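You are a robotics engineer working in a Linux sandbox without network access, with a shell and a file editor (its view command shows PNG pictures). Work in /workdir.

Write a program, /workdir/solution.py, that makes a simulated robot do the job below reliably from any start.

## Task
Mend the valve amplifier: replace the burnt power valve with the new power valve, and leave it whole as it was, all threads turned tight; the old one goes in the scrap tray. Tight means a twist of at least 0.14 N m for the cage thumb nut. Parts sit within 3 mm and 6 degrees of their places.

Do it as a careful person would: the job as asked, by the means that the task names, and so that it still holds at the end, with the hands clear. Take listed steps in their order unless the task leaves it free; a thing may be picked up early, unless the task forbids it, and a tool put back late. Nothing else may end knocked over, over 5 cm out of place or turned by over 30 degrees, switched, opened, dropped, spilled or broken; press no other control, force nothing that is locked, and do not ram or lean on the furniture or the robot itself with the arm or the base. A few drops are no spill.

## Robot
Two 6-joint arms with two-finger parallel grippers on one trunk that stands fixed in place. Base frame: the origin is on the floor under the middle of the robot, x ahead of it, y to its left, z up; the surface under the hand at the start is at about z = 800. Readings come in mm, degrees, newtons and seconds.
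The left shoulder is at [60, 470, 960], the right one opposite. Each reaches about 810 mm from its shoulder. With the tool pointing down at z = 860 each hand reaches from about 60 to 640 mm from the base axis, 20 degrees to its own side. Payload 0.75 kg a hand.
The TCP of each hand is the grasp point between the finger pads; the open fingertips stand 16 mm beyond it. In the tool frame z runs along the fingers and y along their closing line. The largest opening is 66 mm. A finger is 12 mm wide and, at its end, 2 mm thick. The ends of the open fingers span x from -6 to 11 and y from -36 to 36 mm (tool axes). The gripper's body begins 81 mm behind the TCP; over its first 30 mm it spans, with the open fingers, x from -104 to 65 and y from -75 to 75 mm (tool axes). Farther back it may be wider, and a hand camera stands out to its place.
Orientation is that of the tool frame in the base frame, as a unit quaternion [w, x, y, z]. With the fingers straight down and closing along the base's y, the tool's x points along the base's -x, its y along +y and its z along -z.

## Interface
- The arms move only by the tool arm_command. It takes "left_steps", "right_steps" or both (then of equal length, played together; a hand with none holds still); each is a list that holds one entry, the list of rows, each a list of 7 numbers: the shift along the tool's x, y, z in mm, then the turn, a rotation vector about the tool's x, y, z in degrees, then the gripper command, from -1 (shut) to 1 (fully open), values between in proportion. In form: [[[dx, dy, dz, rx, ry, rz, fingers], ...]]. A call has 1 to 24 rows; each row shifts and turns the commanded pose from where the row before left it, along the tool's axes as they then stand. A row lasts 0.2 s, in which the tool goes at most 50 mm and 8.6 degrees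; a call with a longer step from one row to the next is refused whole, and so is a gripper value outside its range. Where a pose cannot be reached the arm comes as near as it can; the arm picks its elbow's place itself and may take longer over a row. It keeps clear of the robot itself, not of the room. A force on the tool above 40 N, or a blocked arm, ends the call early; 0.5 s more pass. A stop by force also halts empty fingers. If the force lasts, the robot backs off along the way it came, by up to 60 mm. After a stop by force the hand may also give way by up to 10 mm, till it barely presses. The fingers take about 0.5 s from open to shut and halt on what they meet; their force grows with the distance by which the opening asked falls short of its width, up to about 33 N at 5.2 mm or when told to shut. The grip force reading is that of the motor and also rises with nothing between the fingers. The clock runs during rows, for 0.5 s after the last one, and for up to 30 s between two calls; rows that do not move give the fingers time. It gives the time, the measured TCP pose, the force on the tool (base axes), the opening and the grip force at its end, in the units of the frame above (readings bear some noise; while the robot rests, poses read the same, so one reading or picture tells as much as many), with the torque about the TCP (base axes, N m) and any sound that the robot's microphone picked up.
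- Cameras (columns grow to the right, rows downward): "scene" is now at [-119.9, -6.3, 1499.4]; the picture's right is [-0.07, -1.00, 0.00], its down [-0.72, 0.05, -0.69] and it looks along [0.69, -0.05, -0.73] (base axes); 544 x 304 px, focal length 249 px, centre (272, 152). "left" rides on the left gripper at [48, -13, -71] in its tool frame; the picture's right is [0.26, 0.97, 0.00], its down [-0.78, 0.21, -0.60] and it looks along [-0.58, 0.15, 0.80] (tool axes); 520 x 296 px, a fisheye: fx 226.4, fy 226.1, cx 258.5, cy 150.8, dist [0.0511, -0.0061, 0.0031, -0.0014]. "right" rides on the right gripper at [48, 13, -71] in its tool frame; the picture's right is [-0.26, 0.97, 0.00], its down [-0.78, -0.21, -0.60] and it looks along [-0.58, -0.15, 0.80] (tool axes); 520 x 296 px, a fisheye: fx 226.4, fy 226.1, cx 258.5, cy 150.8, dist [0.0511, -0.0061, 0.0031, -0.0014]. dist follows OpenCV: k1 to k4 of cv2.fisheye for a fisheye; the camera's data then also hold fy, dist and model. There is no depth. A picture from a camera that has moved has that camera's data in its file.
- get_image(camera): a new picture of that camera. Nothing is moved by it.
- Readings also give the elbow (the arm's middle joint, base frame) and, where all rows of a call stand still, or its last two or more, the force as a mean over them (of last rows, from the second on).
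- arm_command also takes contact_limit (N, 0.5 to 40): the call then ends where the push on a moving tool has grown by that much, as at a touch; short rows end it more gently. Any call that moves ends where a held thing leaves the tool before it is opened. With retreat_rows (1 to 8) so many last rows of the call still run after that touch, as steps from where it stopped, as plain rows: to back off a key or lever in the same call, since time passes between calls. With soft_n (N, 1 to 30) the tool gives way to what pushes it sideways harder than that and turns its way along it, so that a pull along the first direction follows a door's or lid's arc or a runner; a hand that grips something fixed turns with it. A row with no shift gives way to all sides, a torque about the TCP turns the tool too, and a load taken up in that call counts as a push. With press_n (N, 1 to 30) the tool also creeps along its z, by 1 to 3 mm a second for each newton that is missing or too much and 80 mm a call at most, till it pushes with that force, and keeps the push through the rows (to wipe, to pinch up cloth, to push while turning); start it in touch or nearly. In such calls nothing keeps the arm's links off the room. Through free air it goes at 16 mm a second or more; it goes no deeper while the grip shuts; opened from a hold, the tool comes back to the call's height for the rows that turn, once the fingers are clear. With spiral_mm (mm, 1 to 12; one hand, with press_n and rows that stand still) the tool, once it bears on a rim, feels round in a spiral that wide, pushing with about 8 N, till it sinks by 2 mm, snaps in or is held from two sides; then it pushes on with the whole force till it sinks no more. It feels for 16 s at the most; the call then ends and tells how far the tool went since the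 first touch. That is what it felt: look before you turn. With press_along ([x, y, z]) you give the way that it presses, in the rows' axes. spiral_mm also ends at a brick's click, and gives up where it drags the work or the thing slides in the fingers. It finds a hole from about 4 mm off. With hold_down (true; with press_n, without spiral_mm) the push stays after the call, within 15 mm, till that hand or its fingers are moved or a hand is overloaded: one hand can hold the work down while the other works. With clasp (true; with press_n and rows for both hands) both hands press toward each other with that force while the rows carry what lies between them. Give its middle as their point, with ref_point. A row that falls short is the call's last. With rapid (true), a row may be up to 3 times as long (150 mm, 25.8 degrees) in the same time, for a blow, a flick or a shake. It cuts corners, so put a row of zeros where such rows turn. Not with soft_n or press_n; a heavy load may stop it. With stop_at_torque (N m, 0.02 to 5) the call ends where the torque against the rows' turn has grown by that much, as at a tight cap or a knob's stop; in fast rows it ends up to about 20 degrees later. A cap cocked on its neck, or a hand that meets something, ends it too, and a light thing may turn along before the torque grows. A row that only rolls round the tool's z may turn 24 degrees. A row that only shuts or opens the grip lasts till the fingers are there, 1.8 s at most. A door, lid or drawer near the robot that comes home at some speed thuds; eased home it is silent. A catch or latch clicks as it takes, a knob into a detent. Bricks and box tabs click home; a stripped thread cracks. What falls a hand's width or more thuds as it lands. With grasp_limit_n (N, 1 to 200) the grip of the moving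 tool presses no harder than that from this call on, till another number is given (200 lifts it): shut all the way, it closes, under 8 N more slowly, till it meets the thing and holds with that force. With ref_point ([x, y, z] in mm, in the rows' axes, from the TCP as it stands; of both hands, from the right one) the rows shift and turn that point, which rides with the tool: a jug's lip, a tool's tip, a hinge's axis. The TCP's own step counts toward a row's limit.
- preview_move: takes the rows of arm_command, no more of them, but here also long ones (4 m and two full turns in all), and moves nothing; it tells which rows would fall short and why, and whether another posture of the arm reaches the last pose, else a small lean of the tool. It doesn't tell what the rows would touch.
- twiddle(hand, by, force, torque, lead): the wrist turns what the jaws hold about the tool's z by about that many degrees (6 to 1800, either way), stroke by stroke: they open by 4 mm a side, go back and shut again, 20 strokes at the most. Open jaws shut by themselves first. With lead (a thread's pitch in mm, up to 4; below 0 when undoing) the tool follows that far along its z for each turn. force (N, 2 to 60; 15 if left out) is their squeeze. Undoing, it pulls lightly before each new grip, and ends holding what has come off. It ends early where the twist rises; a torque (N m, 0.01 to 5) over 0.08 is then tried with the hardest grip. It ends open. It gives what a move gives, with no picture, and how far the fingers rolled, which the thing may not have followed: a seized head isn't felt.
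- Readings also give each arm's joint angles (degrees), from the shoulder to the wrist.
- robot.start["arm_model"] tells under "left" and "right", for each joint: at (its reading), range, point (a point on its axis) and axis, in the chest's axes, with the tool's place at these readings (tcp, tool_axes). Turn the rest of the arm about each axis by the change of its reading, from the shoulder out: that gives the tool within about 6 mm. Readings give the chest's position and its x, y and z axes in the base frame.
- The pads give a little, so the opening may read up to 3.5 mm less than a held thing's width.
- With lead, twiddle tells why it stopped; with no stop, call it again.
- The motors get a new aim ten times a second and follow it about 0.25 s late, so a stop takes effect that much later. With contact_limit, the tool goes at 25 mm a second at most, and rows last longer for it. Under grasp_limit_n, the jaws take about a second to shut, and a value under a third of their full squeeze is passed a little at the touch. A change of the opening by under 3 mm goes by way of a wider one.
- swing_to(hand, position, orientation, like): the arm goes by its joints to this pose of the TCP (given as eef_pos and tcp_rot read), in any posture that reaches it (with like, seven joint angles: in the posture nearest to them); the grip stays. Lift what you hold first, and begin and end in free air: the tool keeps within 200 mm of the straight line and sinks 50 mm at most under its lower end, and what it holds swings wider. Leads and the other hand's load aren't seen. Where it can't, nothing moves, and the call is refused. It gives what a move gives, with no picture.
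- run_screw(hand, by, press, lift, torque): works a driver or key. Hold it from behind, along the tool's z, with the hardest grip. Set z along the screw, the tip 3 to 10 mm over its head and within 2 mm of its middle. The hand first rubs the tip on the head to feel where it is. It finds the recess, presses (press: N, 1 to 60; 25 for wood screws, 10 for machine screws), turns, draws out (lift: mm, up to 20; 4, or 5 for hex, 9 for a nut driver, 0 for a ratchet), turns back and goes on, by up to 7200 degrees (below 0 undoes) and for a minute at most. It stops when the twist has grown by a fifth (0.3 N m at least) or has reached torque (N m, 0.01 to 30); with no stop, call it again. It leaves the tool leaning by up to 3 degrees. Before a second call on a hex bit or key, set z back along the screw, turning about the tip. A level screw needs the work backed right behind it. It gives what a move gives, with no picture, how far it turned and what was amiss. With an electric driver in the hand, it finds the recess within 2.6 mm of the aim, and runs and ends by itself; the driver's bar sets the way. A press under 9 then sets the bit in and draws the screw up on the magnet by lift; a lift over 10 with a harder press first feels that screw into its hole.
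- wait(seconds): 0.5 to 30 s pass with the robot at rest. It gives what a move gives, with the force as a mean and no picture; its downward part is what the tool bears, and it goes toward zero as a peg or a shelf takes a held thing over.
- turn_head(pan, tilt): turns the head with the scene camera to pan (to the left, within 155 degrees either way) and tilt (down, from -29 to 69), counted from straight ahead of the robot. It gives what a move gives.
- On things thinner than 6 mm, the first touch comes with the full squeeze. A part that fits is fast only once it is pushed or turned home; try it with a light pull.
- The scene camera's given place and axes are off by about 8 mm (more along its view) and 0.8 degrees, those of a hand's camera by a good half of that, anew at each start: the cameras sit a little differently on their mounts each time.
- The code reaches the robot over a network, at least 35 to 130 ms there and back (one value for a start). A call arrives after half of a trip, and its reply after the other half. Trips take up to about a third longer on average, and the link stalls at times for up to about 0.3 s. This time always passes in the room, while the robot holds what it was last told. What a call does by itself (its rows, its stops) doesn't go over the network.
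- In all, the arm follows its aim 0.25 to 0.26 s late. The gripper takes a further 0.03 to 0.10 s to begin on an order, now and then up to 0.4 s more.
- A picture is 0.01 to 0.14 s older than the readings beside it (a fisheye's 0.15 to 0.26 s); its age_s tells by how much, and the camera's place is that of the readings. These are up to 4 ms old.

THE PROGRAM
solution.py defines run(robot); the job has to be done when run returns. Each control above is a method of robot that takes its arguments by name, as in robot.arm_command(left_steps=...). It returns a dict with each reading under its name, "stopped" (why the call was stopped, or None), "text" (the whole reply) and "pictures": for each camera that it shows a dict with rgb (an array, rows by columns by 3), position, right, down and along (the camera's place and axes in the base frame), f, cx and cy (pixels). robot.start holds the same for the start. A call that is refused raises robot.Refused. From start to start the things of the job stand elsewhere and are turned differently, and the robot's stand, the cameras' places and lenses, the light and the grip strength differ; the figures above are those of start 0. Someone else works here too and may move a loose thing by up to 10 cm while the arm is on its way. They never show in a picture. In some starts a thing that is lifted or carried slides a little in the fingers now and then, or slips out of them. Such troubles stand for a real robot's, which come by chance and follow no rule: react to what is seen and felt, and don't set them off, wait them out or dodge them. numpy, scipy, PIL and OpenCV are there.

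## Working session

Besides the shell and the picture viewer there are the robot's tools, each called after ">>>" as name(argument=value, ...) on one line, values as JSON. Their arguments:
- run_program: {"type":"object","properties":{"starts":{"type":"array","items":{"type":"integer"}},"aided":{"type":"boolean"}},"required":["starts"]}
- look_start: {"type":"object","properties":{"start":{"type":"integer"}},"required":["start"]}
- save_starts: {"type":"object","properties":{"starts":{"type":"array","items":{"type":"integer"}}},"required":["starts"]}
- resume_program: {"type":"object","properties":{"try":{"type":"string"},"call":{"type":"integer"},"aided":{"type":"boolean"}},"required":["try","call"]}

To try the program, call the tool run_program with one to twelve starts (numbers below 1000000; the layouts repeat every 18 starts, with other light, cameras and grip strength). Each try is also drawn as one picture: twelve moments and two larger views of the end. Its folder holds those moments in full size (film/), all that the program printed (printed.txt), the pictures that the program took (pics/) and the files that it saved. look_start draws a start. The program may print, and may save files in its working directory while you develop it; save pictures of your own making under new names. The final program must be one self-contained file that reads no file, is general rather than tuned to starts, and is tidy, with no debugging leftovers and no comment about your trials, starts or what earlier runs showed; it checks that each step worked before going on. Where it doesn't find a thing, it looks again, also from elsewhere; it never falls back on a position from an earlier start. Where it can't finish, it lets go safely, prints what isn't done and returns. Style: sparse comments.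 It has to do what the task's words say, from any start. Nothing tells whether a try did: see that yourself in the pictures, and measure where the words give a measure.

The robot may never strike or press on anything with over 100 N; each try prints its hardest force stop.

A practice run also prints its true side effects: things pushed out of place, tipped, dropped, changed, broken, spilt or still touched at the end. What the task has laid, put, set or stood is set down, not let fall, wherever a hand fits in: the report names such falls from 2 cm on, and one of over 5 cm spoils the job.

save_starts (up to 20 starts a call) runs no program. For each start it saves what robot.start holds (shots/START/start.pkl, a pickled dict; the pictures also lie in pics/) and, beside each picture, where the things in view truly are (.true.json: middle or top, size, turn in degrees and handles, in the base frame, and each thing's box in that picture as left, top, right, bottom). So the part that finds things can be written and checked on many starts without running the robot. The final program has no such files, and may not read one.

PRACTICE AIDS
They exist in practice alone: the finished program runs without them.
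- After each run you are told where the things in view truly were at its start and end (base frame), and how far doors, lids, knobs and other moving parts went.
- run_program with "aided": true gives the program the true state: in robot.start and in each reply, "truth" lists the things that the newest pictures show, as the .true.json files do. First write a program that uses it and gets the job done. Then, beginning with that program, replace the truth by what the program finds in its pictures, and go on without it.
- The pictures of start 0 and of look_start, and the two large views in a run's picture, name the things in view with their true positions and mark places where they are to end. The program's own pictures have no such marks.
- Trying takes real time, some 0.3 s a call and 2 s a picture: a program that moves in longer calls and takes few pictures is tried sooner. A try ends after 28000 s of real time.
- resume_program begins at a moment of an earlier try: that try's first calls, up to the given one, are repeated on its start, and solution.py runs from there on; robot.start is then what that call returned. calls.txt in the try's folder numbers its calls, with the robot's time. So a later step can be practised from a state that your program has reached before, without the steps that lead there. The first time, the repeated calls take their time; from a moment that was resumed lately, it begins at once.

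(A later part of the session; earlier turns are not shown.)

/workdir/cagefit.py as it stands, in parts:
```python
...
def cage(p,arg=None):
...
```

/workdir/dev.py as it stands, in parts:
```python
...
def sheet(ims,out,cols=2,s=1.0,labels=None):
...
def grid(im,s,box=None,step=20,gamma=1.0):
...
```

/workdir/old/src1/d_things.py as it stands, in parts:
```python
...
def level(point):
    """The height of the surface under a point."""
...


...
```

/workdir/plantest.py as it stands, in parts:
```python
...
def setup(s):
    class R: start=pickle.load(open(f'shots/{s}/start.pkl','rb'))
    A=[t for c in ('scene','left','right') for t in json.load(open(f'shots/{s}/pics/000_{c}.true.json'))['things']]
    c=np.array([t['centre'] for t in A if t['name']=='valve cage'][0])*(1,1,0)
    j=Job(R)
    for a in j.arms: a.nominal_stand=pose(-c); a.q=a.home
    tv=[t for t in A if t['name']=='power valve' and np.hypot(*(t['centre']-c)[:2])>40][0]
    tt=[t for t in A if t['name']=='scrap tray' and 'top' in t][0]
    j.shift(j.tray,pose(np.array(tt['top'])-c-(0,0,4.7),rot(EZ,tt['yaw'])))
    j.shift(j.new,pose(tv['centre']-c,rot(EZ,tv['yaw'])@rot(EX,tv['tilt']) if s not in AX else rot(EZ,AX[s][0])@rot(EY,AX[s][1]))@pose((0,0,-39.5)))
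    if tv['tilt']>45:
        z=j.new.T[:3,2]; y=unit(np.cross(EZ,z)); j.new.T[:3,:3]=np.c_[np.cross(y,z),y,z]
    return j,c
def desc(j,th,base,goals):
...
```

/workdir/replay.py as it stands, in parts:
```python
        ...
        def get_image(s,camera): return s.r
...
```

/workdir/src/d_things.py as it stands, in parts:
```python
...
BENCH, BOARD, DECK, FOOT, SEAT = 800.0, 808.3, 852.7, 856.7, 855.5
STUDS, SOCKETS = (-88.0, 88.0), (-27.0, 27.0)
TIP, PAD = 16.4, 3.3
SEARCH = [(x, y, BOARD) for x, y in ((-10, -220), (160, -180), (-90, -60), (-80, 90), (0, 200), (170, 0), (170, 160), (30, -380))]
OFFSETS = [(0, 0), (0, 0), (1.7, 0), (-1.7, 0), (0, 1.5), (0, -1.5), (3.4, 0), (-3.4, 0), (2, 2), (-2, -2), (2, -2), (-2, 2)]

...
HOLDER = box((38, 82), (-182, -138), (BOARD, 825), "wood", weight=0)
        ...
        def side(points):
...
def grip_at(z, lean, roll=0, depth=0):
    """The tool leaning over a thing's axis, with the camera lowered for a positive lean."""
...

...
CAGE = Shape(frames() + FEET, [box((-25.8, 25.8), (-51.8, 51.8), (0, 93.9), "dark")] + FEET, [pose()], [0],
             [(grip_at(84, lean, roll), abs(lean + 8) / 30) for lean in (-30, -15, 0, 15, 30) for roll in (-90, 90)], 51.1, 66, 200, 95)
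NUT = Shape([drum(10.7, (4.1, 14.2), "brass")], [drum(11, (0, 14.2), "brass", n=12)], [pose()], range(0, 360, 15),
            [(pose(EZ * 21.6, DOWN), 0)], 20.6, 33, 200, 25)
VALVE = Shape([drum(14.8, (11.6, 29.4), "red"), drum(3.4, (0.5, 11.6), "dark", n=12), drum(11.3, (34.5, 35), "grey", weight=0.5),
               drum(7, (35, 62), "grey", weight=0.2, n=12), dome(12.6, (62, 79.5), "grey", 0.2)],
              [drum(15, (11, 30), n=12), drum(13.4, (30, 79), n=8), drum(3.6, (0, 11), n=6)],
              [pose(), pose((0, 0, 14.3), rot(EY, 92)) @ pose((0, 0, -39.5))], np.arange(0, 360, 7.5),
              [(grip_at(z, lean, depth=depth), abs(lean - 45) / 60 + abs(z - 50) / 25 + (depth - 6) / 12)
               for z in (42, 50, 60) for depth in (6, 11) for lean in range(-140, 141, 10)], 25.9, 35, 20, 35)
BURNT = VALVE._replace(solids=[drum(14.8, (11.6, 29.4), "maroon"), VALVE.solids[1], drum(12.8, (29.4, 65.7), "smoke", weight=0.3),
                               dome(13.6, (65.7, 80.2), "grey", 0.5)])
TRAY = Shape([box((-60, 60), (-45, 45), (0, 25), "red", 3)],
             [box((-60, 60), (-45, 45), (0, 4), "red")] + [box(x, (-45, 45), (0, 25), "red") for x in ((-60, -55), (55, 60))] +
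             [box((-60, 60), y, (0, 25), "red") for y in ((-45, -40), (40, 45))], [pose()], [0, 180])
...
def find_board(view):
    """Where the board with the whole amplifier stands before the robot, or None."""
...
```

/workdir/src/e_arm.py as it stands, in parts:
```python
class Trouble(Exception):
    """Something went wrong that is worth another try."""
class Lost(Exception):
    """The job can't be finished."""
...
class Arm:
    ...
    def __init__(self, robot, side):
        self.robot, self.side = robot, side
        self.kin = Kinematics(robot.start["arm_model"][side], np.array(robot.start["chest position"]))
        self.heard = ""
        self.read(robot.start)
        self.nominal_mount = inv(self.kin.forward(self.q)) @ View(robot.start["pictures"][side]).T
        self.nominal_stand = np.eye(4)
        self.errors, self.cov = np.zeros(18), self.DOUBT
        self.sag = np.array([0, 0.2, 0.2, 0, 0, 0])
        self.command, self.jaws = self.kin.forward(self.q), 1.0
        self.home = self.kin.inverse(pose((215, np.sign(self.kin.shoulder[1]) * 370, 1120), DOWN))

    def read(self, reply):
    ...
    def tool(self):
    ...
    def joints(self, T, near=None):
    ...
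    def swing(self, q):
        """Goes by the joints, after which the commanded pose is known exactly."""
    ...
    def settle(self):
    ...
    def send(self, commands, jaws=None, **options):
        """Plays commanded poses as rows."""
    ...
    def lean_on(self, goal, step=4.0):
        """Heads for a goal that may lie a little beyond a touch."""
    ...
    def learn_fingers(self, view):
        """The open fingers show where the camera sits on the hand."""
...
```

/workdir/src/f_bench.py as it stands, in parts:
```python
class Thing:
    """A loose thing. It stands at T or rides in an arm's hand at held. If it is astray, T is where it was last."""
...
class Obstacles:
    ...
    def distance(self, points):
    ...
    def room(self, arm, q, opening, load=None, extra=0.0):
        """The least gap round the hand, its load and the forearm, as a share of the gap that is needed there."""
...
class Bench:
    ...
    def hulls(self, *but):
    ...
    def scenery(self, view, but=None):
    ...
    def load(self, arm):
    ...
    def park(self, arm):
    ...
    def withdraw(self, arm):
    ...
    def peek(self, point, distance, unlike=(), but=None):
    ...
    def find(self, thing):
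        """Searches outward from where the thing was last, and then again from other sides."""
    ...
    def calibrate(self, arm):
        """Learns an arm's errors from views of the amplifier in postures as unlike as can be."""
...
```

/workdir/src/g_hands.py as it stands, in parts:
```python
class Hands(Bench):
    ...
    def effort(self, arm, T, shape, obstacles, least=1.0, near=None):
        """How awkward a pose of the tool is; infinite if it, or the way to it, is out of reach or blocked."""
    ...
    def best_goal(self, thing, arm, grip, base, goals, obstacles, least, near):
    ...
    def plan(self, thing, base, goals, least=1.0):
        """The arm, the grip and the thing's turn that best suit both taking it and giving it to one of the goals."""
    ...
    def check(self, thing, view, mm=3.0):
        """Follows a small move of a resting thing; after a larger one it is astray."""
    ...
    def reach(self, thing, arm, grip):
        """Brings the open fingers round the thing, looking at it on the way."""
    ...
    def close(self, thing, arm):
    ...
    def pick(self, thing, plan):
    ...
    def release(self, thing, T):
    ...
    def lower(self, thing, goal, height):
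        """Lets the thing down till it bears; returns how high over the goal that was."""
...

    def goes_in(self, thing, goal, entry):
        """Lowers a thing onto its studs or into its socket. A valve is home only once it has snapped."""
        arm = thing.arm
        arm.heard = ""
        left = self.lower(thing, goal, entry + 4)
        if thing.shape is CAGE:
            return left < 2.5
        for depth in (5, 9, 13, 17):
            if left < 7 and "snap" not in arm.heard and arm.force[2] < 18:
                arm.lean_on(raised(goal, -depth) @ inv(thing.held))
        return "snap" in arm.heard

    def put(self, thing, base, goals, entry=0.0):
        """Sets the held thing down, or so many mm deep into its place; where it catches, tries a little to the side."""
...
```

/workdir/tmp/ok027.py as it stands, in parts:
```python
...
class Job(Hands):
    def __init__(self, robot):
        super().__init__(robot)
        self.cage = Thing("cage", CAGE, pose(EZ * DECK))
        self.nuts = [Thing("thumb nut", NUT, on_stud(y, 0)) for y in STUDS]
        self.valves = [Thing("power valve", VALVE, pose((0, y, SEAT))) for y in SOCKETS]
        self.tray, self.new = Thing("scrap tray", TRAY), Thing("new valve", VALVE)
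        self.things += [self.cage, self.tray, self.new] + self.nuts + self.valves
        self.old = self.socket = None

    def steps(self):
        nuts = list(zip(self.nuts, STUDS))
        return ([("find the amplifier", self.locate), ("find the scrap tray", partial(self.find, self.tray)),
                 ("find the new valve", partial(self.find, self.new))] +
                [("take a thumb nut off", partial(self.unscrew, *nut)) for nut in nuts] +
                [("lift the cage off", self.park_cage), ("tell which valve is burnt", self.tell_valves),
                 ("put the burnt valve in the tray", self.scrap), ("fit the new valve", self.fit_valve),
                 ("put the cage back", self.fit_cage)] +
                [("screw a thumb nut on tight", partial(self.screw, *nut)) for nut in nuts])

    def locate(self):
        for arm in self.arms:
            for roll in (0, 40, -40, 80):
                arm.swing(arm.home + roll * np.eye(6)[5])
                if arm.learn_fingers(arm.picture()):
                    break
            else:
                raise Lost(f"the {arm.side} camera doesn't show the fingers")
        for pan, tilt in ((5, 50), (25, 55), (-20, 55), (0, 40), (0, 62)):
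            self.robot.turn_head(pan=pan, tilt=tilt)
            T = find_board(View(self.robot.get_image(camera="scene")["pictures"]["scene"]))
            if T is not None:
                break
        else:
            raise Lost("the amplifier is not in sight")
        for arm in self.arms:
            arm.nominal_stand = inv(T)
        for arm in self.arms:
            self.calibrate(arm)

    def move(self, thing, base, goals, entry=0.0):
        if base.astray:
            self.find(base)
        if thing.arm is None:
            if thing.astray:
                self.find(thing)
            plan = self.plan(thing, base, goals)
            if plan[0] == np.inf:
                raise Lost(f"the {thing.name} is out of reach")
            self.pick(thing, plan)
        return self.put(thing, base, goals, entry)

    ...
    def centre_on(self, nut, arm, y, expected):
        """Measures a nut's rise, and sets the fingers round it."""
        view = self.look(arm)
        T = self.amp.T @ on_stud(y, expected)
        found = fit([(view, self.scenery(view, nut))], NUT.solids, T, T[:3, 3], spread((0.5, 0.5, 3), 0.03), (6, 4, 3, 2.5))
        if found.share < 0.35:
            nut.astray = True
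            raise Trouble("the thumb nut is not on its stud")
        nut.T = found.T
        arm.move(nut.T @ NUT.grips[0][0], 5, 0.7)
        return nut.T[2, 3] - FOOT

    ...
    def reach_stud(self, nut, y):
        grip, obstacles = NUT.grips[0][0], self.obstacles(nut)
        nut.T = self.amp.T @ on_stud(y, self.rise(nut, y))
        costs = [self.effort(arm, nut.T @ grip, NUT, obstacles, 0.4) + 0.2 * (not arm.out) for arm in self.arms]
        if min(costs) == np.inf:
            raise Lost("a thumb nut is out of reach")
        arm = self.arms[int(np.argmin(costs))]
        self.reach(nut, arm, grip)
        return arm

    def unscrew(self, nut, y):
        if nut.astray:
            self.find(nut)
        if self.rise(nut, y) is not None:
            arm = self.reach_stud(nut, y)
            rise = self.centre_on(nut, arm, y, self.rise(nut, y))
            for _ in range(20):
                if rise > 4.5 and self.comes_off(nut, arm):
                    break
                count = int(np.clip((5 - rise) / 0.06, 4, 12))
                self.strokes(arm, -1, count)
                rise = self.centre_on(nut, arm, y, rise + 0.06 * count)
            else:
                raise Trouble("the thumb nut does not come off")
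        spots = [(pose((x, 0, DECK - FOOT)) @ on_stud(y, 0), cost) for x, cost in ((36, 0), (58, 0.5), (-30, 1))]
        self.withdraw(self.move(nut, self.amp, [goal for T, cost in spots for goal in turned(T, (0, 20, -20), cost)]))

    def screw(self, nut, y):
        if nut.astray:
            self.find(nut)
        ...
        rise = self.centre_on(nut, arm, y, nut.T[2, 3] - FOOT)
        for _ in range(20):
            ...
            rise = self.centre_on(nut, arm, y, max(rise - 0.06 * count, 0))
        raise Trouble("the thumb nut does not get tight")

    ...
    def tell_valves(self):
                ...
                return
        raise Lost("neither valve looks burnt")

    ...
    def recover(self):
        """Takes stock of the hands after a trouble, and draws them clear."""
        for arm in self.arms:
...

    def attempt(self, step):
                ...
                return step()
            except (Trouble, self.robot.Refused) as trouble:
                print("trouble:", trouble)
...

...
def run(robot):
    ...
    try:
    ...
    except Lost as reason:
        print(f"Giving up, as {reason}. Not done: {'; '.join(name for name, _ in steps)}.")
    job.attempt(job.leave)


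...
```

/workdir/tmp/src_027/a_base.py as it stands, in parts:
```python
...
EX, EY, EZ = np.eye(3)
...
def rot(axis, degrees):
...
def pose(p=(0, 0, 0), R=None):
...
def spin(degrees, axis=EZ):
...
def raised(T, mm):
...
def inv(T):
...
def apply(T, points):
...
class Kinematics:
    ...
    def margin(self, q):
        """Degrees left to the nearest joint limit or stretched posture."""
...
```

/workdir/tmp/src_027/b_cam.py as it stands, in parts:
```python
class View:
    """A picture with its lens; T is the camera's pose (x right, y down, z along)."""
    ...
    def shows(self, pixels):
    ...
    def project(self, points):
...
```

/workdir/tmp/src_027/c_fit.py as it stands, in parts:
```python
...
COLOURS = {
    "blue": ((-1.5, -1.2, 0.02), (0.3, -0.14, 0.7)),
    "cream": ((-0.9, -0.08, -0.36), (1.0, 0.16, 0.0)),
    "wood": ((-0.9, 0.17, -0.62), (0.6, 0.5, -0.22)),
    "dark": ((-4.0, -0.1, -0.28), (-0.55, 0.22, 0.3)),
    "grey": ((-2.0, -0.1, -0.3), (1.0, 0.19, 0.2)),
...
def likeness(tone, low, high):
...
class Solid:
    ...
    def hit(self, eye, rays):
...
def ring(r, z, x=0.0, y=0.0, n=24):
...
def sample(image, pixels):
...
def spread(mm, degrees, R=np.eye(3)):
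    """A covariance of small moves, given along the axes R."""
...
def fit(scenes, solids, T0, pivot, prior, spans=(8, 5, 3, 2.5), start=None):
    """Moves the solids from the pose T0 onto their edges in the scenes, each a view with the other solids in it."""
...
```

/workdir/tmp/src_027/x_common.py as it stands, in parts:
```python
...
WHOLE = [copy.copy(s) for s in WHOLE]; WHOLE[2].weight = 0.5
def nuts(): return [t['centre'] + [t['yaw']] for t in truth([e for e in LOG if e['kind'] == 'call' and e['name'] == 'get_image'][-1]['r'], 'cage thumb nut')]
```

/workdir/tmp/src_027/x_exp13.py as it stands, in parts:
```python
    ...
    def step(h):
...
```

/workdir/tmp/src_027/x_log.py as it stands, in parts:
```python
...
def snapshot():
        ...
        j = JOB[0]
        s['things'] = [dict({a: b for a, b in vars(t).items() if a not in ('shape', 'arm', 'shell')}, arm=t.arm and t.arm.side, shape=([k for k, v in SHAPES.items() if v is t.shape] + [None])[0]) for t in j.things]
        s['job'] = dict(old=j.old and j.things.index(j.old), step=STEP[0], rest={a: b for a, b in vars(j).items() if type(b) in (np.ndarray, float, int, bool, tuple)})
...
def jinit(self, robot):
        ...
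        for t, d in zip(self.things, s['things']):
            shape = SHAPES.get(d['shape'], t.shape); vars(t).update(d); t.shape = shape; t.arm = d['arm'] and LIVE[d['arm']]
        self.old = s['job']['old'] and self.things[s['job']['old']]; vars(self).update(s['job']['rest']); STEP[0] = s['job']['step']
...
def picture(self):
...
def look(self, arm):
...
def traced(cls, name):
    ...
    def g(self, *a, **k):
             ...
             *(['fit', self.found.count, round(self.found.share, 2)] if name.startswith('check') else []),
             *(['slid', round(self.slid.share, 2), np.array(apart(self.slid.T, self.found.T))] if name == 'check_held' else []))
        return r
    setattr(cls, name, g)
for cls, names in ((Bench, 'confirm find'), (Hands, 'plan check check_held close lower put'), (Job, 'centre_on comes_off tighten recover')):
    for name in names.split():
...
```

```bash
cd /workdir && cat > src/h_job.py <<'E'


def turned(T, turns=VALVE.turns[::2], cost=0.0):
    return [(T @ spin(turn), cost) for turn in turns]


def share_of(view, points, *colours):
    """For each point, whether it shows one of the colours."""
    tone = sample(view.tone, view.project(points)[:, None])[:, 0] - view.cast
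    return np.max([likeness(tone, *np.float32(COLOURS[colour])) for colour in colours], 0)


class Job(Hands):
    def __init__(self, robot):
        super().__init__(robot)
        self.cage = Thing("cage", CAGE, pose(EZ * DECK))
        # A nut is taken so turned that the hand's camera and motor keep clear of the cage.
        self.nuts = [Thing("thumb nut", NUT, pose((0, y, FOOT), rot(EZ, -90 * np.sign(y)))) for y in STUDS]
        self.valves = [Thing("power valve", VALVE, pose((0, y, SEAT))) for y in SOCKETS]
        self.tray, self.new = Thing("scrap tray", TRAY), Thing("new valve", VALVE)
        self.things += [self.cage, self.tray, self.new] + self.nuts + self.valves
        self.old = None

    def steps(self):
        return ([("find the amplifier", self.locate), ("find the scrap tray", partial(self.find, self.tray)),
                 ("find the new valve", partial(self.find, self.new))] +
                [("take a thumb nut off", partial(self.unscrew, nut)) for nut in self.nuts] +
                [("lift the cage off", self.park_cage), ("tell which valve is burnt", self.tell_valves),
                 ("put the burnt valve in the tray", self.scrap), ("fit the new valve", self.fit_valve),
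                 ("put the cage back", self.fit_cage)] +
                [("screw a thumb nut on tight", partial(self.screw, nut)) for nut in self.nuts])

    def locate(self):
        for arm in self.arms:
            for roll in (0, 40, -40, 80):
                arm.swing(arm.home + roll * np.eye(6)[5])
                if arm.learn_fingers(arm.picture()):
                    break
            else:
                raise Lost(f"the {arm.side} camera doesn't show the fingers")
        for pan, tilt in ((5, 50), (25, 55), (-20, 55), (0, 40), (0, 62)):
            self.robot.turn_head(pan=pan, tilt=tilt)
            T = find_board(View(self.robot.get_image(camera="scene")["pictures"]["scene"]))
            if T is not None:
                break
        else:
            raise Lost("the amplifier is not in sight")
        for arm in self.arms:
            arm.nominal_stand = inv(T)
        for arm in self.arms:
            self.calibrate(arm)

    def spots(self, thing):
        """A base and the goals on it where a thing can wait, with a good gap to the other loose things."""
        if thing.shape is NUT:
            spots = [(pose((x, 0, DECK - FOOT)) @ thing.home, cost) for x, cost in ((36, 0), (58, 0.5), (-30, 1))]
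            return self.amp, [goal for T, cost in spots for goal in turned(T, (0, 20, -20), cost)]
        if thing.shape is CAGE:
            places = [(5, y, BOARD) for y in (180, 205, 230)] + [(0, y, BENCH) for y in (-340, -390, -440)]
            spots, turns = [(pose(p, rot(EZ, yaw)), 0) for p in places for yaw in (90, -90)], [0]
        else:
            places = [(x, y, BOARD) for x in (-45, 50) for y in (-215, 200)] + [(x, y, BENCH) for x in (-45, 50) for y in (-335, -420)]
            spots = [(pose(p, rot(EZ, 180 + yaw)) @ VALVE.rests[1], abs(yaw) / 60) for p in places for yaw in range(-90, 91, 30)]
            turns = VALVE.turns[::2]
        loose = Obstacles([HOLDER] + self.hulls(thing, self.board))
        gaps = [loose.distance(apply(T, thing.shell)).min() for T, _ in spots]
        return self.board, [goal for (T, cost), gap in zip(spots, gaps) if gap > 15 for goal in turned(T, turns, cost + 30 / gap)]

    def set_aside(self, thing):
        arm = self.put(thing, *self.spots(thing))
        if arm is None:
            raise Trouble(f"the {thing.name} can't be set down as it is held")
        self.leave(thing, arm)

    def leave(self, thing, arm):
        self.withdraw(arm)
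        self.check(thing, self.look(arm))

    def move(self, thing, base, goals, entry=0.0):
        """Takes a thing to one of the goals. Where one grip won't do, sets it aside for another."""
        if base.astray:
            self.find(base)
        if thing.arm is None:
            if thing.astray:
                self.find(thing)
            for place, least in itertools.product(((base, goals), self.spots(thing)), (1.0, 0.45)):
                if plan := self.plan(thing, *place, least):
                    break
            else:
                thing.astray = True
                raise Trouble(f"the {thing.name} is out of reach")
            self.pick(thing, plan)
        arm = self.put(thing, base, goals, entry)
        if arm is None:
            self.set_aside(thing)
            raise Trouble(f"the {thing.name} needs another grip")
        return arm

    def rise(self, nut):
        """How high a nut stands over the cage's foot; None if it is not on its stud."""
        if nut.astray:
            self.find(nut)
        if nut.T is not None:
            x, y, z = (inv(self.amp.T @ nut.home) @ nut.T)[:3, 3]
            return z if np.hypot(x, y) < 3 and z < 7 and nut.T[2, 2] > 0.9 else None

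    def centre_on(self, nut, arm, expected):
        """Measures a nut's rise, and sets the fingers round it."""
        view = self.look(arm)
        T = raised(self.amp.T @ nut.home, expected)
        found = fit([(view, self.scenery(view, nut))], NUT.solids, T, T[:3, 3], spread((0.5, 0.5, 3), 0.03), (6, 4, 3, 2.5))
        if found.share < 0.35:
            nut.astray = True
            raise Trouble("the thumb nut is not on its stud")
        nut.T = found.T
        arm.move(nut.T @ NUT.grips[0][0], 5, 0.7)
        return nut.T[2, 3] - FOOT

    def strokes(self, arm, way, count, pinch=17.0):
        """Turns a nut by strokes as long as the cage allows. A slight pinch slips once the nut bears."""
        loose, tight = 27 / 33 - 1, pinch / 33 - 1
        turns = [-15.5] + [-15.5, -15.2, 0, 15.2, 15.5, 15.3, 0, -15.3] * count + [0] * 4
        turns[-6:-4] = 7.7, 0.1
        jaws = [loose] + ([loose] + [tight] * 4 + [loose] * 3) * count + [loose] * 4
        arm.send([arm.command @ spin(way * turn) for turn in turns], jaws, grasp_limit_n=200)

    def comes_off(self, nut, arm):
        arm.grip(0)
        start = arm.tool
        for height in (3, 6, 9):
            arm.lean_on(raised(start, height))
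            if arm.force[2] < -6:
                arm.lean_on(start)
                arm.grip(27)
                return False
            if arm.tool[2, 3] > start[2, 3] + 3:
                break
        nut.T = arm.tool @ inv(start) @ nut.T
        self.close(nut, arm)
        self.withdraw(arm)
        return True

    def reach_stud(self, nut):
        grip, obstacles = NUT.grips[0][0], self.obstacles(nut)
        nut.T = raised(self.amp.T @ nut.home, self.rise(nut))
        costs = [self.effort(arm, nut.T @ grip, NUT, obstacles, 0.4) + 0.2 * (not arm.out) for arm in self.arms]
        if min(costs) == np.inf:
            raise Lost("a thumb nut is out of reach")
        arm = self.arms[int(np.argmin(costs))]
        self.reach(nut, arm, grip)
        return arm

    def unscrew(self, nut):
        if self.rise(nut) is not None:
            arm = self.reach_stud(nut)
            rise = self.centre_on(nut, arm, self.rise(nut))
            for _ in range(20):
                if rise > 4.7 and self.comes_off(nut, arm):
                    break
                count = int(np.clip((5.3 - rise) / RISE, 4, 15))
                self.strokes(arm, -1, count)
                rise = self.centre_on(nut, arm, min(rise + RISE * count, 5.3))
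            else:
                raise Trouble("the thumb nut does not come off")
        self.leave(nut, self.move(nut, *self.spots(nut)))

    def screw(self, nut):
        arm = self.move(nut, self.amp, [(raised(nut.home, 4.4), 0)]) if self.rise(nut) is None else self.reach_stud(nut)
        rise = self.centre_on(nut, arm, nut.T[2, 3] - FOOT)
        for _ in range(20):
            if rise < 0.8 and self.tighten(arm):
                self.centre_on(nut, arm, 0)
                return self.withdraw(arm)
            count = int(np.clip(rise / RISE, 5, 15))
            self.strokes(arm, 1, count, 17 if rise > 2 else 18.5)
            rise = self.centre_on(nut, arm, max(rise - RISE * count, 0))
        raise Trouble("the thumb nut does not get tight")

    def tighten(self, arm):
        """Strokes with the full grip, till the twist is well over what is asked, also less what stays when let go."""
        middle, twist = arm.command, 0.0
        for needed in (0.25, 0.25, 0.22, 0.2):
            arm.send([middle @ spin(-12)] * 2)
            arm.grip(0)
            for turn in range(-8, 13, 4):
                arm.send([middle @ spin(turn)] * 2)
                twist = arm.torque[2]
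                if twist > 0.28:
                    break
            arm.grip(27)
            twist -= max(arm.torque[2], 0)
            if not 0.08 < twist < needed:
                break
        arm.send([middle] * 2)
        return twist >= needed

    def park_cage(self):
        self.leave(self.cage, self.move(self.cage, *self.spots(self.cage)))

    def tell_valves(self):
        """A burnt valve has a white top."""
        seen = []
        for _ in range(4):
            view = self.peek(apply(self.amp.T, EZ * (SEAT + 60)), 200, seen)
            seen.append(view.T[:3, 2])
            white = [share_of(view, apply(valve.T, ring(5, 76)), "white").mean() for valve in self.valves]
            if abs(white[0] - white[1]) > 0.4:
                self.old = self.valves[int(np.argmax(white))]
                self.old.name, self.old.shape = "burnt valve", BURNT
                return
        raise Lost("neither valve looks burnt")

    def tray_is_filled(self):
        view = self.peek(apply(self.tray.T, self.tray.centre), 220, but=self.tray)
        self.check(self.tray, view)
        points = apply(self.tray.T, list(itertools.product(range(-48, 49, 4), range(-32, 33, 4), [14])))
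        rays = view.rays(view.project(points))
        seen = view.shows(view.project(points)) & np.isinf([s.hit(view.T[:3, 3], rays) for s in view.hand]).all(0)
        self.filled = (seen & (share_of(view, points, "red", "maroon") < 0.5)).sum()
        return self.filled > 35

    def scrap(self):
        lying = [pose(EZ * 4, rot(EZ, yaw + end)) @ VALVE.rests[1] for yaw in (0, 20, -20) for end in (0, 180)]
        if self.tray.astray:
            self.find(self.tray)
        if self.old.arm or not self.tray_is_filled():
            self.withdraw(self.move(self.old, self.tray, [goal for T in lying for goal in turned(T)]))
            if not self.tray_is_filled():
                self.old.astray = True
                raise Trouble("the burnt valve is not in the tray")

    def fit_valve(self):
        self.new.home = self.old.home
        self.leave(self.new, self.move(self.new, self.amp, turned(self.new.home), 11))

    def fit_cage(self):
        self.leave(self.cage, self.move(self.cage, self.amp, [(self.cage.home, 0)], 9.2))

    def recover(self):
        """Takes stock of the hands after a trouble, and draws them clear."""
        for arm in self.arms:
            if arm.out:
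                arm.settle()
                for thing in self.things:
                    if thing.arm is arm and abs(arm.opening - thing.shape.width) > 4:
                        T = arm.tool @ thing.held
                        thing.T, thing.arm, thing.astray = pose((*T[:2, 3], self.level(T[:3, 3]))), None, True
                self.withdraw(arm)

    def attempt(self, step):
        for left in reversed(range(10)):
            try:
                if left < 9:
                    self.recover()
                return step()
            except (Trouble, self.robot.Refused) as trouble:
                print("trouble:", trouble)
                if not left:
                    raise Lost(trouble)

    def finish(self):
        self.recover()
        for thing in self.things:
            if thing.arm:
                self.set_aside(thing)
        for arm in self.arms:
            self.park(arm)


def run(robot):
    job = Job(robot)
    steps = job.steps() + [("draw the hands clear", job.finish)]
    while steps:
        try:
            job.attempt(steps[0][1])
            steps.pop(0)
        except Lost as reason:
            print(f"Giving up, as {reason}. Not done: {'; '.join(name for name, _ in steps)}.")
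            steps = steps[1:][-1:]
E
python3 - <<'E'
def sub(path,a,b,count=1):
    s=open(path).read(); assert a in s,(path,a); open(path,'w').write(s.replace(a,b,count))
sub('/workdir/src/d_things.py',"TIP, PAD = 16.4, 3.3\n","TIP, PAD = 16.4, 3.3\nRISE = 0.06\n")
x='/workdir/src/x_log.py'
sub(x,"(Hands, 'plan check check_held close lower put'), (Job, 'centre_on comes_off tighten recover')","(Hands, 'plan check check_held close lower goes_in put'), (Job, 'centre_on comes_off tighten recover tray_is_filled')")
sub(x,"""if name == 'check_held' else []))""","""if name.startswith('check') else []), *([self.filled] if name == 'tray_is_filled' else []))""")
sub(x,"if a not in ('shape', 'arm', 'shell')}","if a not in ('shape', 'arm', 'shell', 'scenes')}")
sub(x,"vars(t).update(d); t.shape = shape;","vars(t).update(d); t.shape = shape; t.scenes = [];")
E
cat plantest.py
```

```text
from dbg import *
import json,time,sys
from multiprocessing import Pool
AX={8:(-18,103),9:(117,92),12:(81,91)}
def setup(s):
    class R: start=pickle.load(open(f'shots/{s}/start.pkl','rb'))
    A=[t for c in ('scene','left','right') for t in json.load(open(f'shots/{s}/pics/000_{c}.true.json'))['things']]
    c=np.array([t['centre'] for t in A if t['name']=='valve cage'][0])*(1,1,0)
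    j=Job(R)
    for a in j.arms: a.nominal_stand=pose(-c); a.q=a.home
    tv=[t for t in A if t['name']=='power valve' and np.hypot(*(t['centre']-c)[:2])>40][0]
    tt=[t for t in A if t['name']=='scrap tray' and 'top' in t][0]
    j.shift(j.tray,pose(np.array(tt['top'])-c-(0,0,4.7),rot(EZ,tt['yaw'])))
    j.shift(j.new,pose(tv['centre']-c,rot(EZ,tv['yaw'])@rot(EX,tv['tilt']) if s not in AX else rot(EZ,AX[s][0])@rot(EY,AX[s][1]))@pose((0,0,-39.5)))
    if tv['tilt']>45:
        z=j.new.T[:3,2]; y=unit(np.cross(EZ,z)); j.new.T[:3,:3]=np.c_[np.cross(y,z),y,z]
    return j,c
def desc(j,th,base,goals):
    cost,arm,grip,T=j.plan(th,base,goals)
    if cost==np.inf: return 'NONE',None
    g=j.best_goal(th,arm,grip,base,goals,j.obstacles(th))[1]
    lean=np.degrees(np.arctan2(-grip[2,0],-grip[2,2]))
    return f'{arm.side[0]}{lean:.0f}@{grip[2,3]:.0f}/{cost:.1f}',base.T@g
def one(s):
    j,c=setup(s); o=[f'{s} {c[:2]}']; t0=time.time()
    for nut,y in zip(j.nuts,STUDS): nut.T=pose((36,y,DECK))
    G=[]; j.set_down=lambda th,base,goals,e=0:G.append((th,base,goals)); j.check=lambda *a:0; j.vantage=lambda *a,**k:0
    j.park_cage(); d,g=desc(j,*G[-1]); o+=['cage',d,str(g[:2,3])]; j.cage.T=g
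    j.old=j.valves[0]; j.socket=j.old.T; j.scrap(); d,g=desc(j,*G[-1]); o+=['old',d]; j.old.T=g
    d,g=desc(j,j.new,j.amp,turned(j.socket)); o+=['new',d]
    if d=='NONE':
        lying=[g for y in (200,-380) for yaw in range(0,360,45) for g in turned(pose((0,y,j.level((0,y,0))),rot(EZ,yaw))@VALVE.rests[1],range(0,360,30))]
        o+=['stage',desc(j,j.new,j.board,lying)[0]]
    j.new.T=j.socket
    j.fit_cage(); o+=['back',desc(j,*G[-1])[0],'%.0fs'%(time.time()-t0)]
    return ' '.join(o)
if __name__=='__main__': print('\n'.join(Pool(2).map(one,[int(a) for a in sys.argv[1:]] or range(18),1)))
```

```bash
cd /workdir && python3 - <<'E'
def sub(path,a,b,count=1):
    s=open(path).read(); assert a in s,(path,a); open(path,'w').write(s.replace(a,b,count))
h='/workdir/src/h_job.py'
sub(h,'''        arm = self.put(thing, *self.spots(thing))
        if arm is None:
            raise Trouble(f"the {thing.name} can't be set down as it is held")
        self.leave(thing, arm)
''','''        self.leave(thing, self.put(thing, *self.spots(thing)) or self.let_down(thing))
''')
g='/workdir/src/g_hands.py'
sub(g,'''    def goes_in(self''','''    def let_down(self, thing):
        """Sets a thing down on whatever is under it."""
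        T = thing.arm.tool @ thing.held
        height = apply(T, thing.shell)[:, 2].min() - self.level(T[:3, 3])
        return self.release(thing, raised(T, self.lower(thing, raised(T, -height), height) - height))

    def goes_in(self''')
s=open('plantest.py').read()
s=s[:s.index('def desc')]+'''def desc(j,th,base,goals):
    for k,(place,least) in enumerate(itertools.product(((base,goals),j.spots(th)),(1.0,0.45))):
        if p:=j.plan(th,*place,least): break
    else: return 'NONE',None
    arm,grip,T=p
    c,g=j.best_goal(th,arm,grip,place[0].T,place[1],j.obstacles(th),least,arm.joints(T@grip))
    lean=np.degrees(np.arctan2(-grip[2,0],-grip[2,2]))
    return f'{["","tight ","STAGE ","STAGE tight "][k]}{arm.side[0]}{lean:.0f}@{grip[2,3]:.0f}/{c:.1f}',place[0].T@g
LY=[g for T in [pose(EZ * 4, rot(EZ, yaw + end)) @ VALVE.rests[1] for yaw in (0, 20, -20) for end in (0, 180)] for g in turned(T)]
def one(s):
    j,c=setup(s); o=[f'{s} {c[:2]}']; t0=time.time()
    for nut,y in zip(j.nuts,STUDS): nut.T=pose((36,y,DECK))
    d,g=desc(j,j.cage,*j.spots(j.cage)); o+=['cage',d,str(g[:2,3])]; j.cage.T=g
    j.old=j.valves[0]; d,g=desc(j,j.old,j.tray,LY); o+=['old',d]; j.old.T=g
    d,g=desc(j,j.new,j.amp,turned(j.old.home)); o+=['new',d]
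    if 'STAGE' in d:
        j.new.T=g; o+=[str(g[:3,3]),str(g[:3,2]),desc(j,j.new,j.amp,turned(j.old.home))[0]]
    j.new.T=j.old.home
    o+=['back',desc(j,j.cage,j.amp,[(j.cage.home,0)])[0],'%.0fs'%(time.time()-t0)]
    return ' '.join(o)
if __name__=='__main__': print('\\n'.join(Pool(2).map(one,[int(a) for a in sys.argv[1:]] or range(18),1)))
'''
open('plantest.py','w').write(s)
E
OMP_NUM_THREADS=1 OPENBLAS_NUM_THREADS=1 timeout 570 python3 plantest.py
```

```text
0 [355.  80.] cage r-30@82/1.1 [   0. -440.] old r60@56/0.9 new r50@56/0.5 back r-30@82/0.9 19s
1 [405. 180.] cage l-0@84/1.7 [  5. 180.] old r50@56/1.0 new l70@55/0.7 back l-0@84/0.7 14s
2 [355.  30.] cage r-15@83/0.9 [   0. -440.] old r60@56/1.0 new r70@55/0.9 back r-15@83/1.1 19s
3 [405. 130.] cage l-0@84/1.7 [  5. 180.] old r50@56/1.0 new l70@55/0.7 back l-0@84/0.8 11s
4 [355.  80.] cage r-30@82/1.0 [   0. -440.] old r50@56/1.1 new l80@54/0.8 back r-30@82/0.9 13s
5 [405. -20.] cage r-15@83/0.9 [   0. -440.] old r60@56/0.9 new l70@55/0.8 back r-15@83/0.8 17s
6 [355.  80.] cage r-30@82/1.0 [   0. -440.] old r60@56/1.0 new r40@57/0.5 back r-30@82/0.9 23s
7 [355.  80.] cage r-30@82/1.0 [   0. -440.] old r60@56/1.0 new r40@57/0.5 back r-30@82/0.9 19s
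8 [355.  80.] cage r-30@82/1.0 [   0. -440.] old r60@56/1.0 new r90@45/1.1 back r-30@82/0.9 26s
9 [355. 180.] cage l-0@84/1.6 [  5. 180.] old r50@56/1.1 new l70@49/0.7 back l-0@84/0.6 22s
10 [405.  30.] cage r-30@82/1.0 [   0. -440.] old r60@56/1.0 new r50@56/0.5 back r-30@82/0.8 20s
11 [355.  80.] cage r-30@82/1.0 [   0. -440.] old r60@56/1.0 new l70@55/1.0 back r-30@82/0.9 25s
12 [455. 180.] cage l-0@84/1.6 [  5. 180.] old r60@48/0.9 new NONE back l-0@84/0.7 26s
13 [355.  80.] cage r-30@82/1.0 [   0. -440.] old r60@56/1.0 new r40@57/0.5 back r-30@82/0.9 21s
14 [355.  30.] cage r-15@83/0.9 [   0. -440.] old r60@56/1.0 new r80@55/0.8 back r-15@83/1.0 20s
15 [405.  30.] cage r-30@82/1.0 [   0. -440.] old r60@56/1.0 new l70@55/1.0 back r-30@82/0.8 18s
16 [355.  30.] cage r-15@83/0.9 [   0. -440.] old r60@56/1.0 new r50@56/0.5 back r-15@83/1.1 19s
17 [355. -20.] cage r-15@83/0.9 [   0. -440.] old r50@56/1.1 new r80@47/0.8 back r-15@83/0.7 17s
```

```bash
cd /workdir && cat > t.py <<'E'
from plantest import *
j,c=setup(12); print(j.new.T)
A=[t for cam in ('scene','left','right') for t in json.load(open(f'shots/12/pics/000_{cam}.true.json'))['things']]
print([t for t in A if 'valve' in t['name'] and 'power' in t['name']][:3])
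ob=j.obstacles(j.new); arm=j.arms[1]
for z in (20,36,42,50,60):
  for depth,opening in ((6,35),(11,35),(11,32),(13,32)):
    if z==20: opening+=4
    best=[]
    for lean in range(-140,141,5):
        for turn in np.arange(0,360,3.75):
            T=j.new.T@spin(turn)@grip_at(z,lean,depth=depth)
            if T[2,2]>0: continue
            q=arm.joints(T); m=arm.kin.margin(q)
            if m<0.5: continue
            best.append((round(ob.room(arm,q,opening),2),lean,round(m,1),np.degrees(np.arcsin(T[2,1])).round(),q.round()))
    print(z,depth,opening,sorted(best,key=lambda b:-b[0])[:2])
E
OMP_NUM_THREADS=1 python3 t.py
```

```text
[[  -0.     -0.99    0.16  212.82]
 [  -0.02    0.16    0.99 -278.01]
 [  -1.      0.     -0.02  815.69]
 [   0.      0.      0.      1.  ]]
[{'name': 'power valve', 'centre': [455.0, 207.0, 895.0], 'size': [30.0, 30.0, 79.0], 'yaw': -90.0, 'tilt': 0, 'foot_top_z': [855.0, 934.0], 'box': [180, 181, 192, 199]}, {'name': 'power valve', 'centre': [674.0, -59.0, 815.0], 'size': [30.0, 30.0, 79.0], 'yaw': -9.0, 'tilt': 91, 'foot_top_z': [795.0, 835.0]}, {'name': 'burnt power valve', 'centre': [455.0, 153.0, 895.0], 'size': [30.0, 30.0, 79.0], 'yaw': -90.0, 'tilt': 0, 'foot_top_z': [855.0, 934.0], 'box': [196, 179, 207, 197]}]
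20 6 39 [(np.float64(-4.3), -115, np.float64(1.4), np.float64(30.0), array([ 32.,  69.,  28.,   1.,  45., 124.])), (np.float64(-4.95), -115, np.float64(4.9), np.float64(34.0), array([ 33.,  65.,  37.,  -3.,  38., 126.]))]
20 11 39 [(np.float64(-2.86), -105, np.float64(4.6), np.float64(41.0), array([ 37.,  65.,  36., -26.,  41., 144.])), (np.float64(-3.23), -100, np.float64(1.9), np.float64(45.0), array([ 39.,  68.,  32., -35.,  46., 151.]))]
20 11 36 [(np.float64(-2.34), -100, np.float64(1.9), np.float64(45.0), array([ 39.,  68.,  32., -35.,  46., 151.])), (np.float64(-2.56), -105, np.float64(6.3), np.float64(45.0), array([ 38.,  64.,  42., -34.,  36., 151.]))]
20 13 36 [(np.float64(-2.23), -100, np.float64(2.6), np.float64(45.0), array([ 39.,  67.,  33., -36.,  45., 152.])), (np.float64(-2.32), -105, np.float64(6.9), np.float64(45.0), array([ 38.,  63.,  43., -34.,  36., 152.]))]
36 6 35 [(np.float64(-4.65), -120, np.float64(1.4), np.float64(86.0), array([  38.,   69.,   60., -151.,   38., -111.])), (np.float64(-4.78), -115, np.float64(1.9), np.float64(82.0), array([  40.,   68.,   58., -137.,   36., -122.]))]
36 11 35 [(np.float64(-3.48), -100, np.float64(0.7), np.float64(56.0), array([ 42.,  69.,  36., -56.,  40., 169.])), (np.float64(-3.77), -110, np.float64(5.3), np.float64(45.0), array([ 38.,  65.,  41., -29.,  32., 146.]))]
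36 11 32 [(np.float64(-2.91), -100, np.float64(0.7), np.float64(67.0), array([  44.,   69.,   43.,  -82.,   39., -168.])), (np.float64(-2.97), -100, np.float64(0.7), np.float64(56.0), array([ 42.,  69.,  36., -56.,  40., 169.]))]
36 13 32 [(np.float64(-2.27), -100, np.float64(1.3), np.float64(67.0), array([  44.,   69.,   44.,  -82.,   39., -167.])), (np.float64(-2.55), -105, np.float64(3.6), np.float64(71.0), array([  43.,   66.,   52.,  -99.,   35., -152.]))]
42 6 35 [(np.float64(-4.86), -115, np.float64(0.9), np.float64(82.0), array([  40.,   69.,   55., -135.,   35., -123.])), (np.float64(-4.99), -110, np.float64(0.6), np.float64(79.0), array([  42.,   69.,   52., -119.,   35., -137.]))]
42 11 35 [(np.float64(-3.4), 105, np.float64(0.9), np.float64(-52.0), array([ 41.,  69.,  35., -46.,  37., -20.])), (np.float64(-3.72), 105, np.float64(1.8), np.float64(-56.0), array([ 42.,  68.,  39., -56.,  34., -11.]))]
42 11 32 [(np.float64(-2.9), 105, np.float64(2.1), np.float64(-60.0), array([ 42.,  68.,  42., -66.,  33.,  -2.])), (np.float64(-3.0), 105, np.float64(1.8), np.float64(-56.0), array([ 42.,  68.,  39., -56.,  34., -11.]))]
42 13 32 [(np.float64(-2.59), -105, np.float64(2.3), np.float64(71.0), array([  43.,   68.,   50.,  -97.,   35., -155.])), (np.float64(-2.68), 105, np.float64(1.3), np.float64(-71.0), array([ 44.,  69.,  47., -95.,  35.,  23.]))]
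50 6 35 [(np.float64(-5.14), 120, np.float64(1.8), np.float64(-79.0), array([  39.,   68.,   55., -140.,   28.,   62.])), (np.float64(-5.15), -115, np.float64(0.9), np.float64(79.0), array([  41.,   69.,   53., -128.,   31., -129.]))]
50 11 35 [(np.float64(-3.29), 110, np.float64(1.2), np.float64(-49.0), array([ 40.,  69.,  34., -34.,  33., -29.])), (np.float64(-3.66), 110, np.float64(2.5), np.float64(-52.0), array([ 40.,  67.,  38., -45.,  30., -21.]))]
50 11 32 [(np.float64(-2.93), 110, np.float64(3.2), np.float64(-56.0), array([ 41.,  67.,  42., -56.,  27., -10.])), (np.float64(-2.94), 110, np.float64(2.5), np.float64(-52.0), array([ 40.,  67.,  38., -45.,  30., -21.]))]
50 13 32 [(np.float64(-2.7), -105, np.float64(0.5), np.float64(71.0), array([  44.,   69.,   46.,  -94.,   35., -158.])), (np.float64(-2.7), 110, np.float64(3.2), np.float64(-67.0), array([ 42.,  67.,  49., -92.,  28.,  22.]))]
60 6 35 [(np.float64(-5.26), 130, np.float64(1.5), np.float64(-79.0), array([  37.,   69.,   55., -168.,   25.,   86.])), (np.float64(-5.28), 125, np.float64(1.0), np.float64(-79.0), array([  38.,   69.,   54., -151.,   25.,   72.]))]
60 11 35 [(np.float64(-3.56), 115, np.float64(1.7), np.float64(-49.0), array([ 39.,  68.,  36., -29.,  28., -34.])), (np.float64(-3.62), 120, np.float64(2.9), np.float64(-45.0), array([ 37.,  67.,  37., -13.,  25., -48.]))]
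60 11 32 [(np.float64(-2.62), 115, np.float64(1.7), np.float64(-49.0), array([ 39.,  68.,  36., -29.,  28., -34.])), (np.float64(-2.93), 115, np.float64(2.8), np.float64(-52.0), array([ 39.,  67.,  40., -41.,  24., -24.]))]
60 13 32 [(np.float64(-2.2), 110, np.float64(1.0), np.float64(-56.0), array([ 41.,  69.,  37., -53.,  29., -14.])), (np.float64(-2.41), 115, np.float64(4.0), np.float64(-56.0), array([ 40.,  66.,  44., -56.,  21., -11.]))]
```

>>> look_start(start=12)

```text
clock: 0.0
left_eef_pos: [315.8, 274.6, 1161.0]
left_tcp_rot: [-0.004, 0.001, 1.0, 0.003]
left_wrist_force: [1.1, -0.3, -0.7]
left_torque: [0.0, 0.03, -0.01]
left_opening: 65.9
left_grip_force: 0.1
left_joint angles: [37.3, -3.6, 0.0, 74.6, 0.1, 109.6, 37.2]
left_elbow: [92.1, 444.9, 1262.9]
right_eef_pos: [289.3, -22.4, 1043.5]
right_tcp_rot: [-0.003, -0.001, 1.0, -0.006]
right_wrist_force: [1.0, -0.9, -0.2]
right_torque: [-0.01, 0.0, 0.0]
right_opening: 65.9
right_grip_force: 0.0
right_joint angles: [62.9, 32.8, 0.0, 45.1, 0.0, 102.9, 62.7]
right_elbow: [157.1, -281.1, 1180.0]
chest position: [-0.2, -0.0, 960.1]
chest axes: [[1.0, -0.0002, 0.0], [0.0002, 1.0, 0.0], [0.0, 0.0, 1.0]]
head pan, tilt: [-8.0, 39.7]
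pictures: runs/030_start12/pics/000_scene.png, runs/030_start12/pics/000_right.png, runs/030_start12/pics/000_left.png
```

```bash
cd /workdir && python3 - <<'E'
from PIL import Image
im=Image.open('runs/030_start12/pics/000_scene.png'); print(im.size)
import pickle
s=pickle.load(open('shots/12/start.pkl','rb'))
from dev import *
sheet([grid(s['pictures']['scene']['rgb'],5,(150,90,400,220),gamma=0.8)],'a.png',1)
import json
for cam in ('scene','left','right'):
  for t in json.load(open(f'shots/12/pics/000_{cam}.true.json'))['things']:
    if 'valve' in t['name']: print(cam,t)
E
```

```text
(544, 304)
scene {'name': 'valve cage', 'centre': [455.0, 180.0, 900.0], 'size': [200.0, 52.0, 94.0], 'yaw': -90.0, 'tilt': 0, 'foot_top_z': [853.0, 947.0], 'box': [166, 171, 225, 205]}
scene {'name': 'power valve', 'centre': [455.0, 207.0, 895.0], 'size': [30.0, 30.0, 79.0], 'yaw': -90.0, 'tilt': 0, 'foot_top_z': [855.0, 934.0], 'box': [180, 181, 192, 199]}
scene {'name': 'power valve', 'centre': [674.0, -59.0, 815.0], 'size': [30.0, 30.0, 79.0], 'yaw': -9.0, 'tilt': 91, 'foot_top_z': [795.0, 835.0]}
scene {'name': 'burnt power valve', 'centre': [455.0, 153.0, 895.0], 'size': [30.0, 30.0, 79.0], 'yaw': -90.0, 'tilt': 0, 'foot_top_z': [855.0, 934.0], 'box': [196, 179, 207, 197]}
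scene {'name': 'valve amplifier', 'centre': [475.0, 180.0, 854.0], 'size': [210.0, 132.0, 90.0], 'yaw': -90.0, 'tilt': 0, 'foot_top_z': [809.0, 899.0], 'box': [163, 171, 228, 218]}
left {'name': 'valve cage', 'centre': [455.0, 180.0, 900.0], 'size': [200.0, 52.0, 94.0], 'yaw': -90.0, 'tilt': 0, 'foot_top_z': [853.0, 947.0], 'box': [146, 79, 250, 146]}
left {'name': 'power valve', 'centre': [455.0, 207.0, 895.0], 'size': [30.0, 30.0, 79.0], 'yaw': -90.0, 'tilt': 0, 'foot_top_z': [855.0, 934.0], 'box': [196, 99, 217, 129]}
left {'name': 'power valve', 'centre': [674.0, -59.0, 815.0], 'size': [30.0, 30.0, 79.0], 'yaw': -9.0, 'tilt': 91, 'foot_top_z': [795.0, 835.0]}
left {'name': 'burnt power valve', 'centre': [455.0, 153.0, 895.0], 'size': [30.0, 30.0, 79.0], 'yaw': -90.0, 'tilt': 0, 'foot_top_z': [855.0, 934.0]}
left {'name': 'valve amplifier', 'centre': [475.0, 180.0, 854.0], 'size': [210.0, 132.0, 90.0], 'yaw': -90.0, 'tilt': 0, 'foot_top_z': [809.0, 899.0], 'box': [144, 57, 258, 153]}
right {'name': 'valve cage', 'centre': [455.0, 180.0, 900.0], 'size': [200.0, 52.0, 94.0], 'yaw': -90.0, 'tilt': 0, 'foot_top_z': [853.0, 947.0], 'box': [416, 102, 467, 185]}
right {'name': 'power valve', 'centre': [455.0, 207.0, 895.0], 'size': [30.0, 30.0, 79.0], 'yaw': -90.0, 'tilt': 0, 'foot_top_z': [855.0, 934.0]}
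right {'name': 'power valve', 'centre': [674.0, -59.0, 815.0], 'size': [30.0, 30.0, 79.0], 'yaw': -9.0, 'tilt': 91, 'foot_top_z': [795.0, 835.0], 'box': [276, 213, 312, 227]}
right {'name': 'burnt power valve', 'centre': [455.0, 153.0, 895.0], 'size': [30.0, 30.0, 79.0], 'yaw': -90.0, 'tilt': 0, 'foot_top_z': [855.0, 934.0]}
right {'name': 'valve amplifier', 'centre': [475.0, 180.0, 854.0], 'size': [210.0, 132.0, 90.0], 'yaw': -90.0, 'tilt': 0, 'foot_top_z': [809.0, 899.0], 'box': [345, 63, 474, 181]}
```

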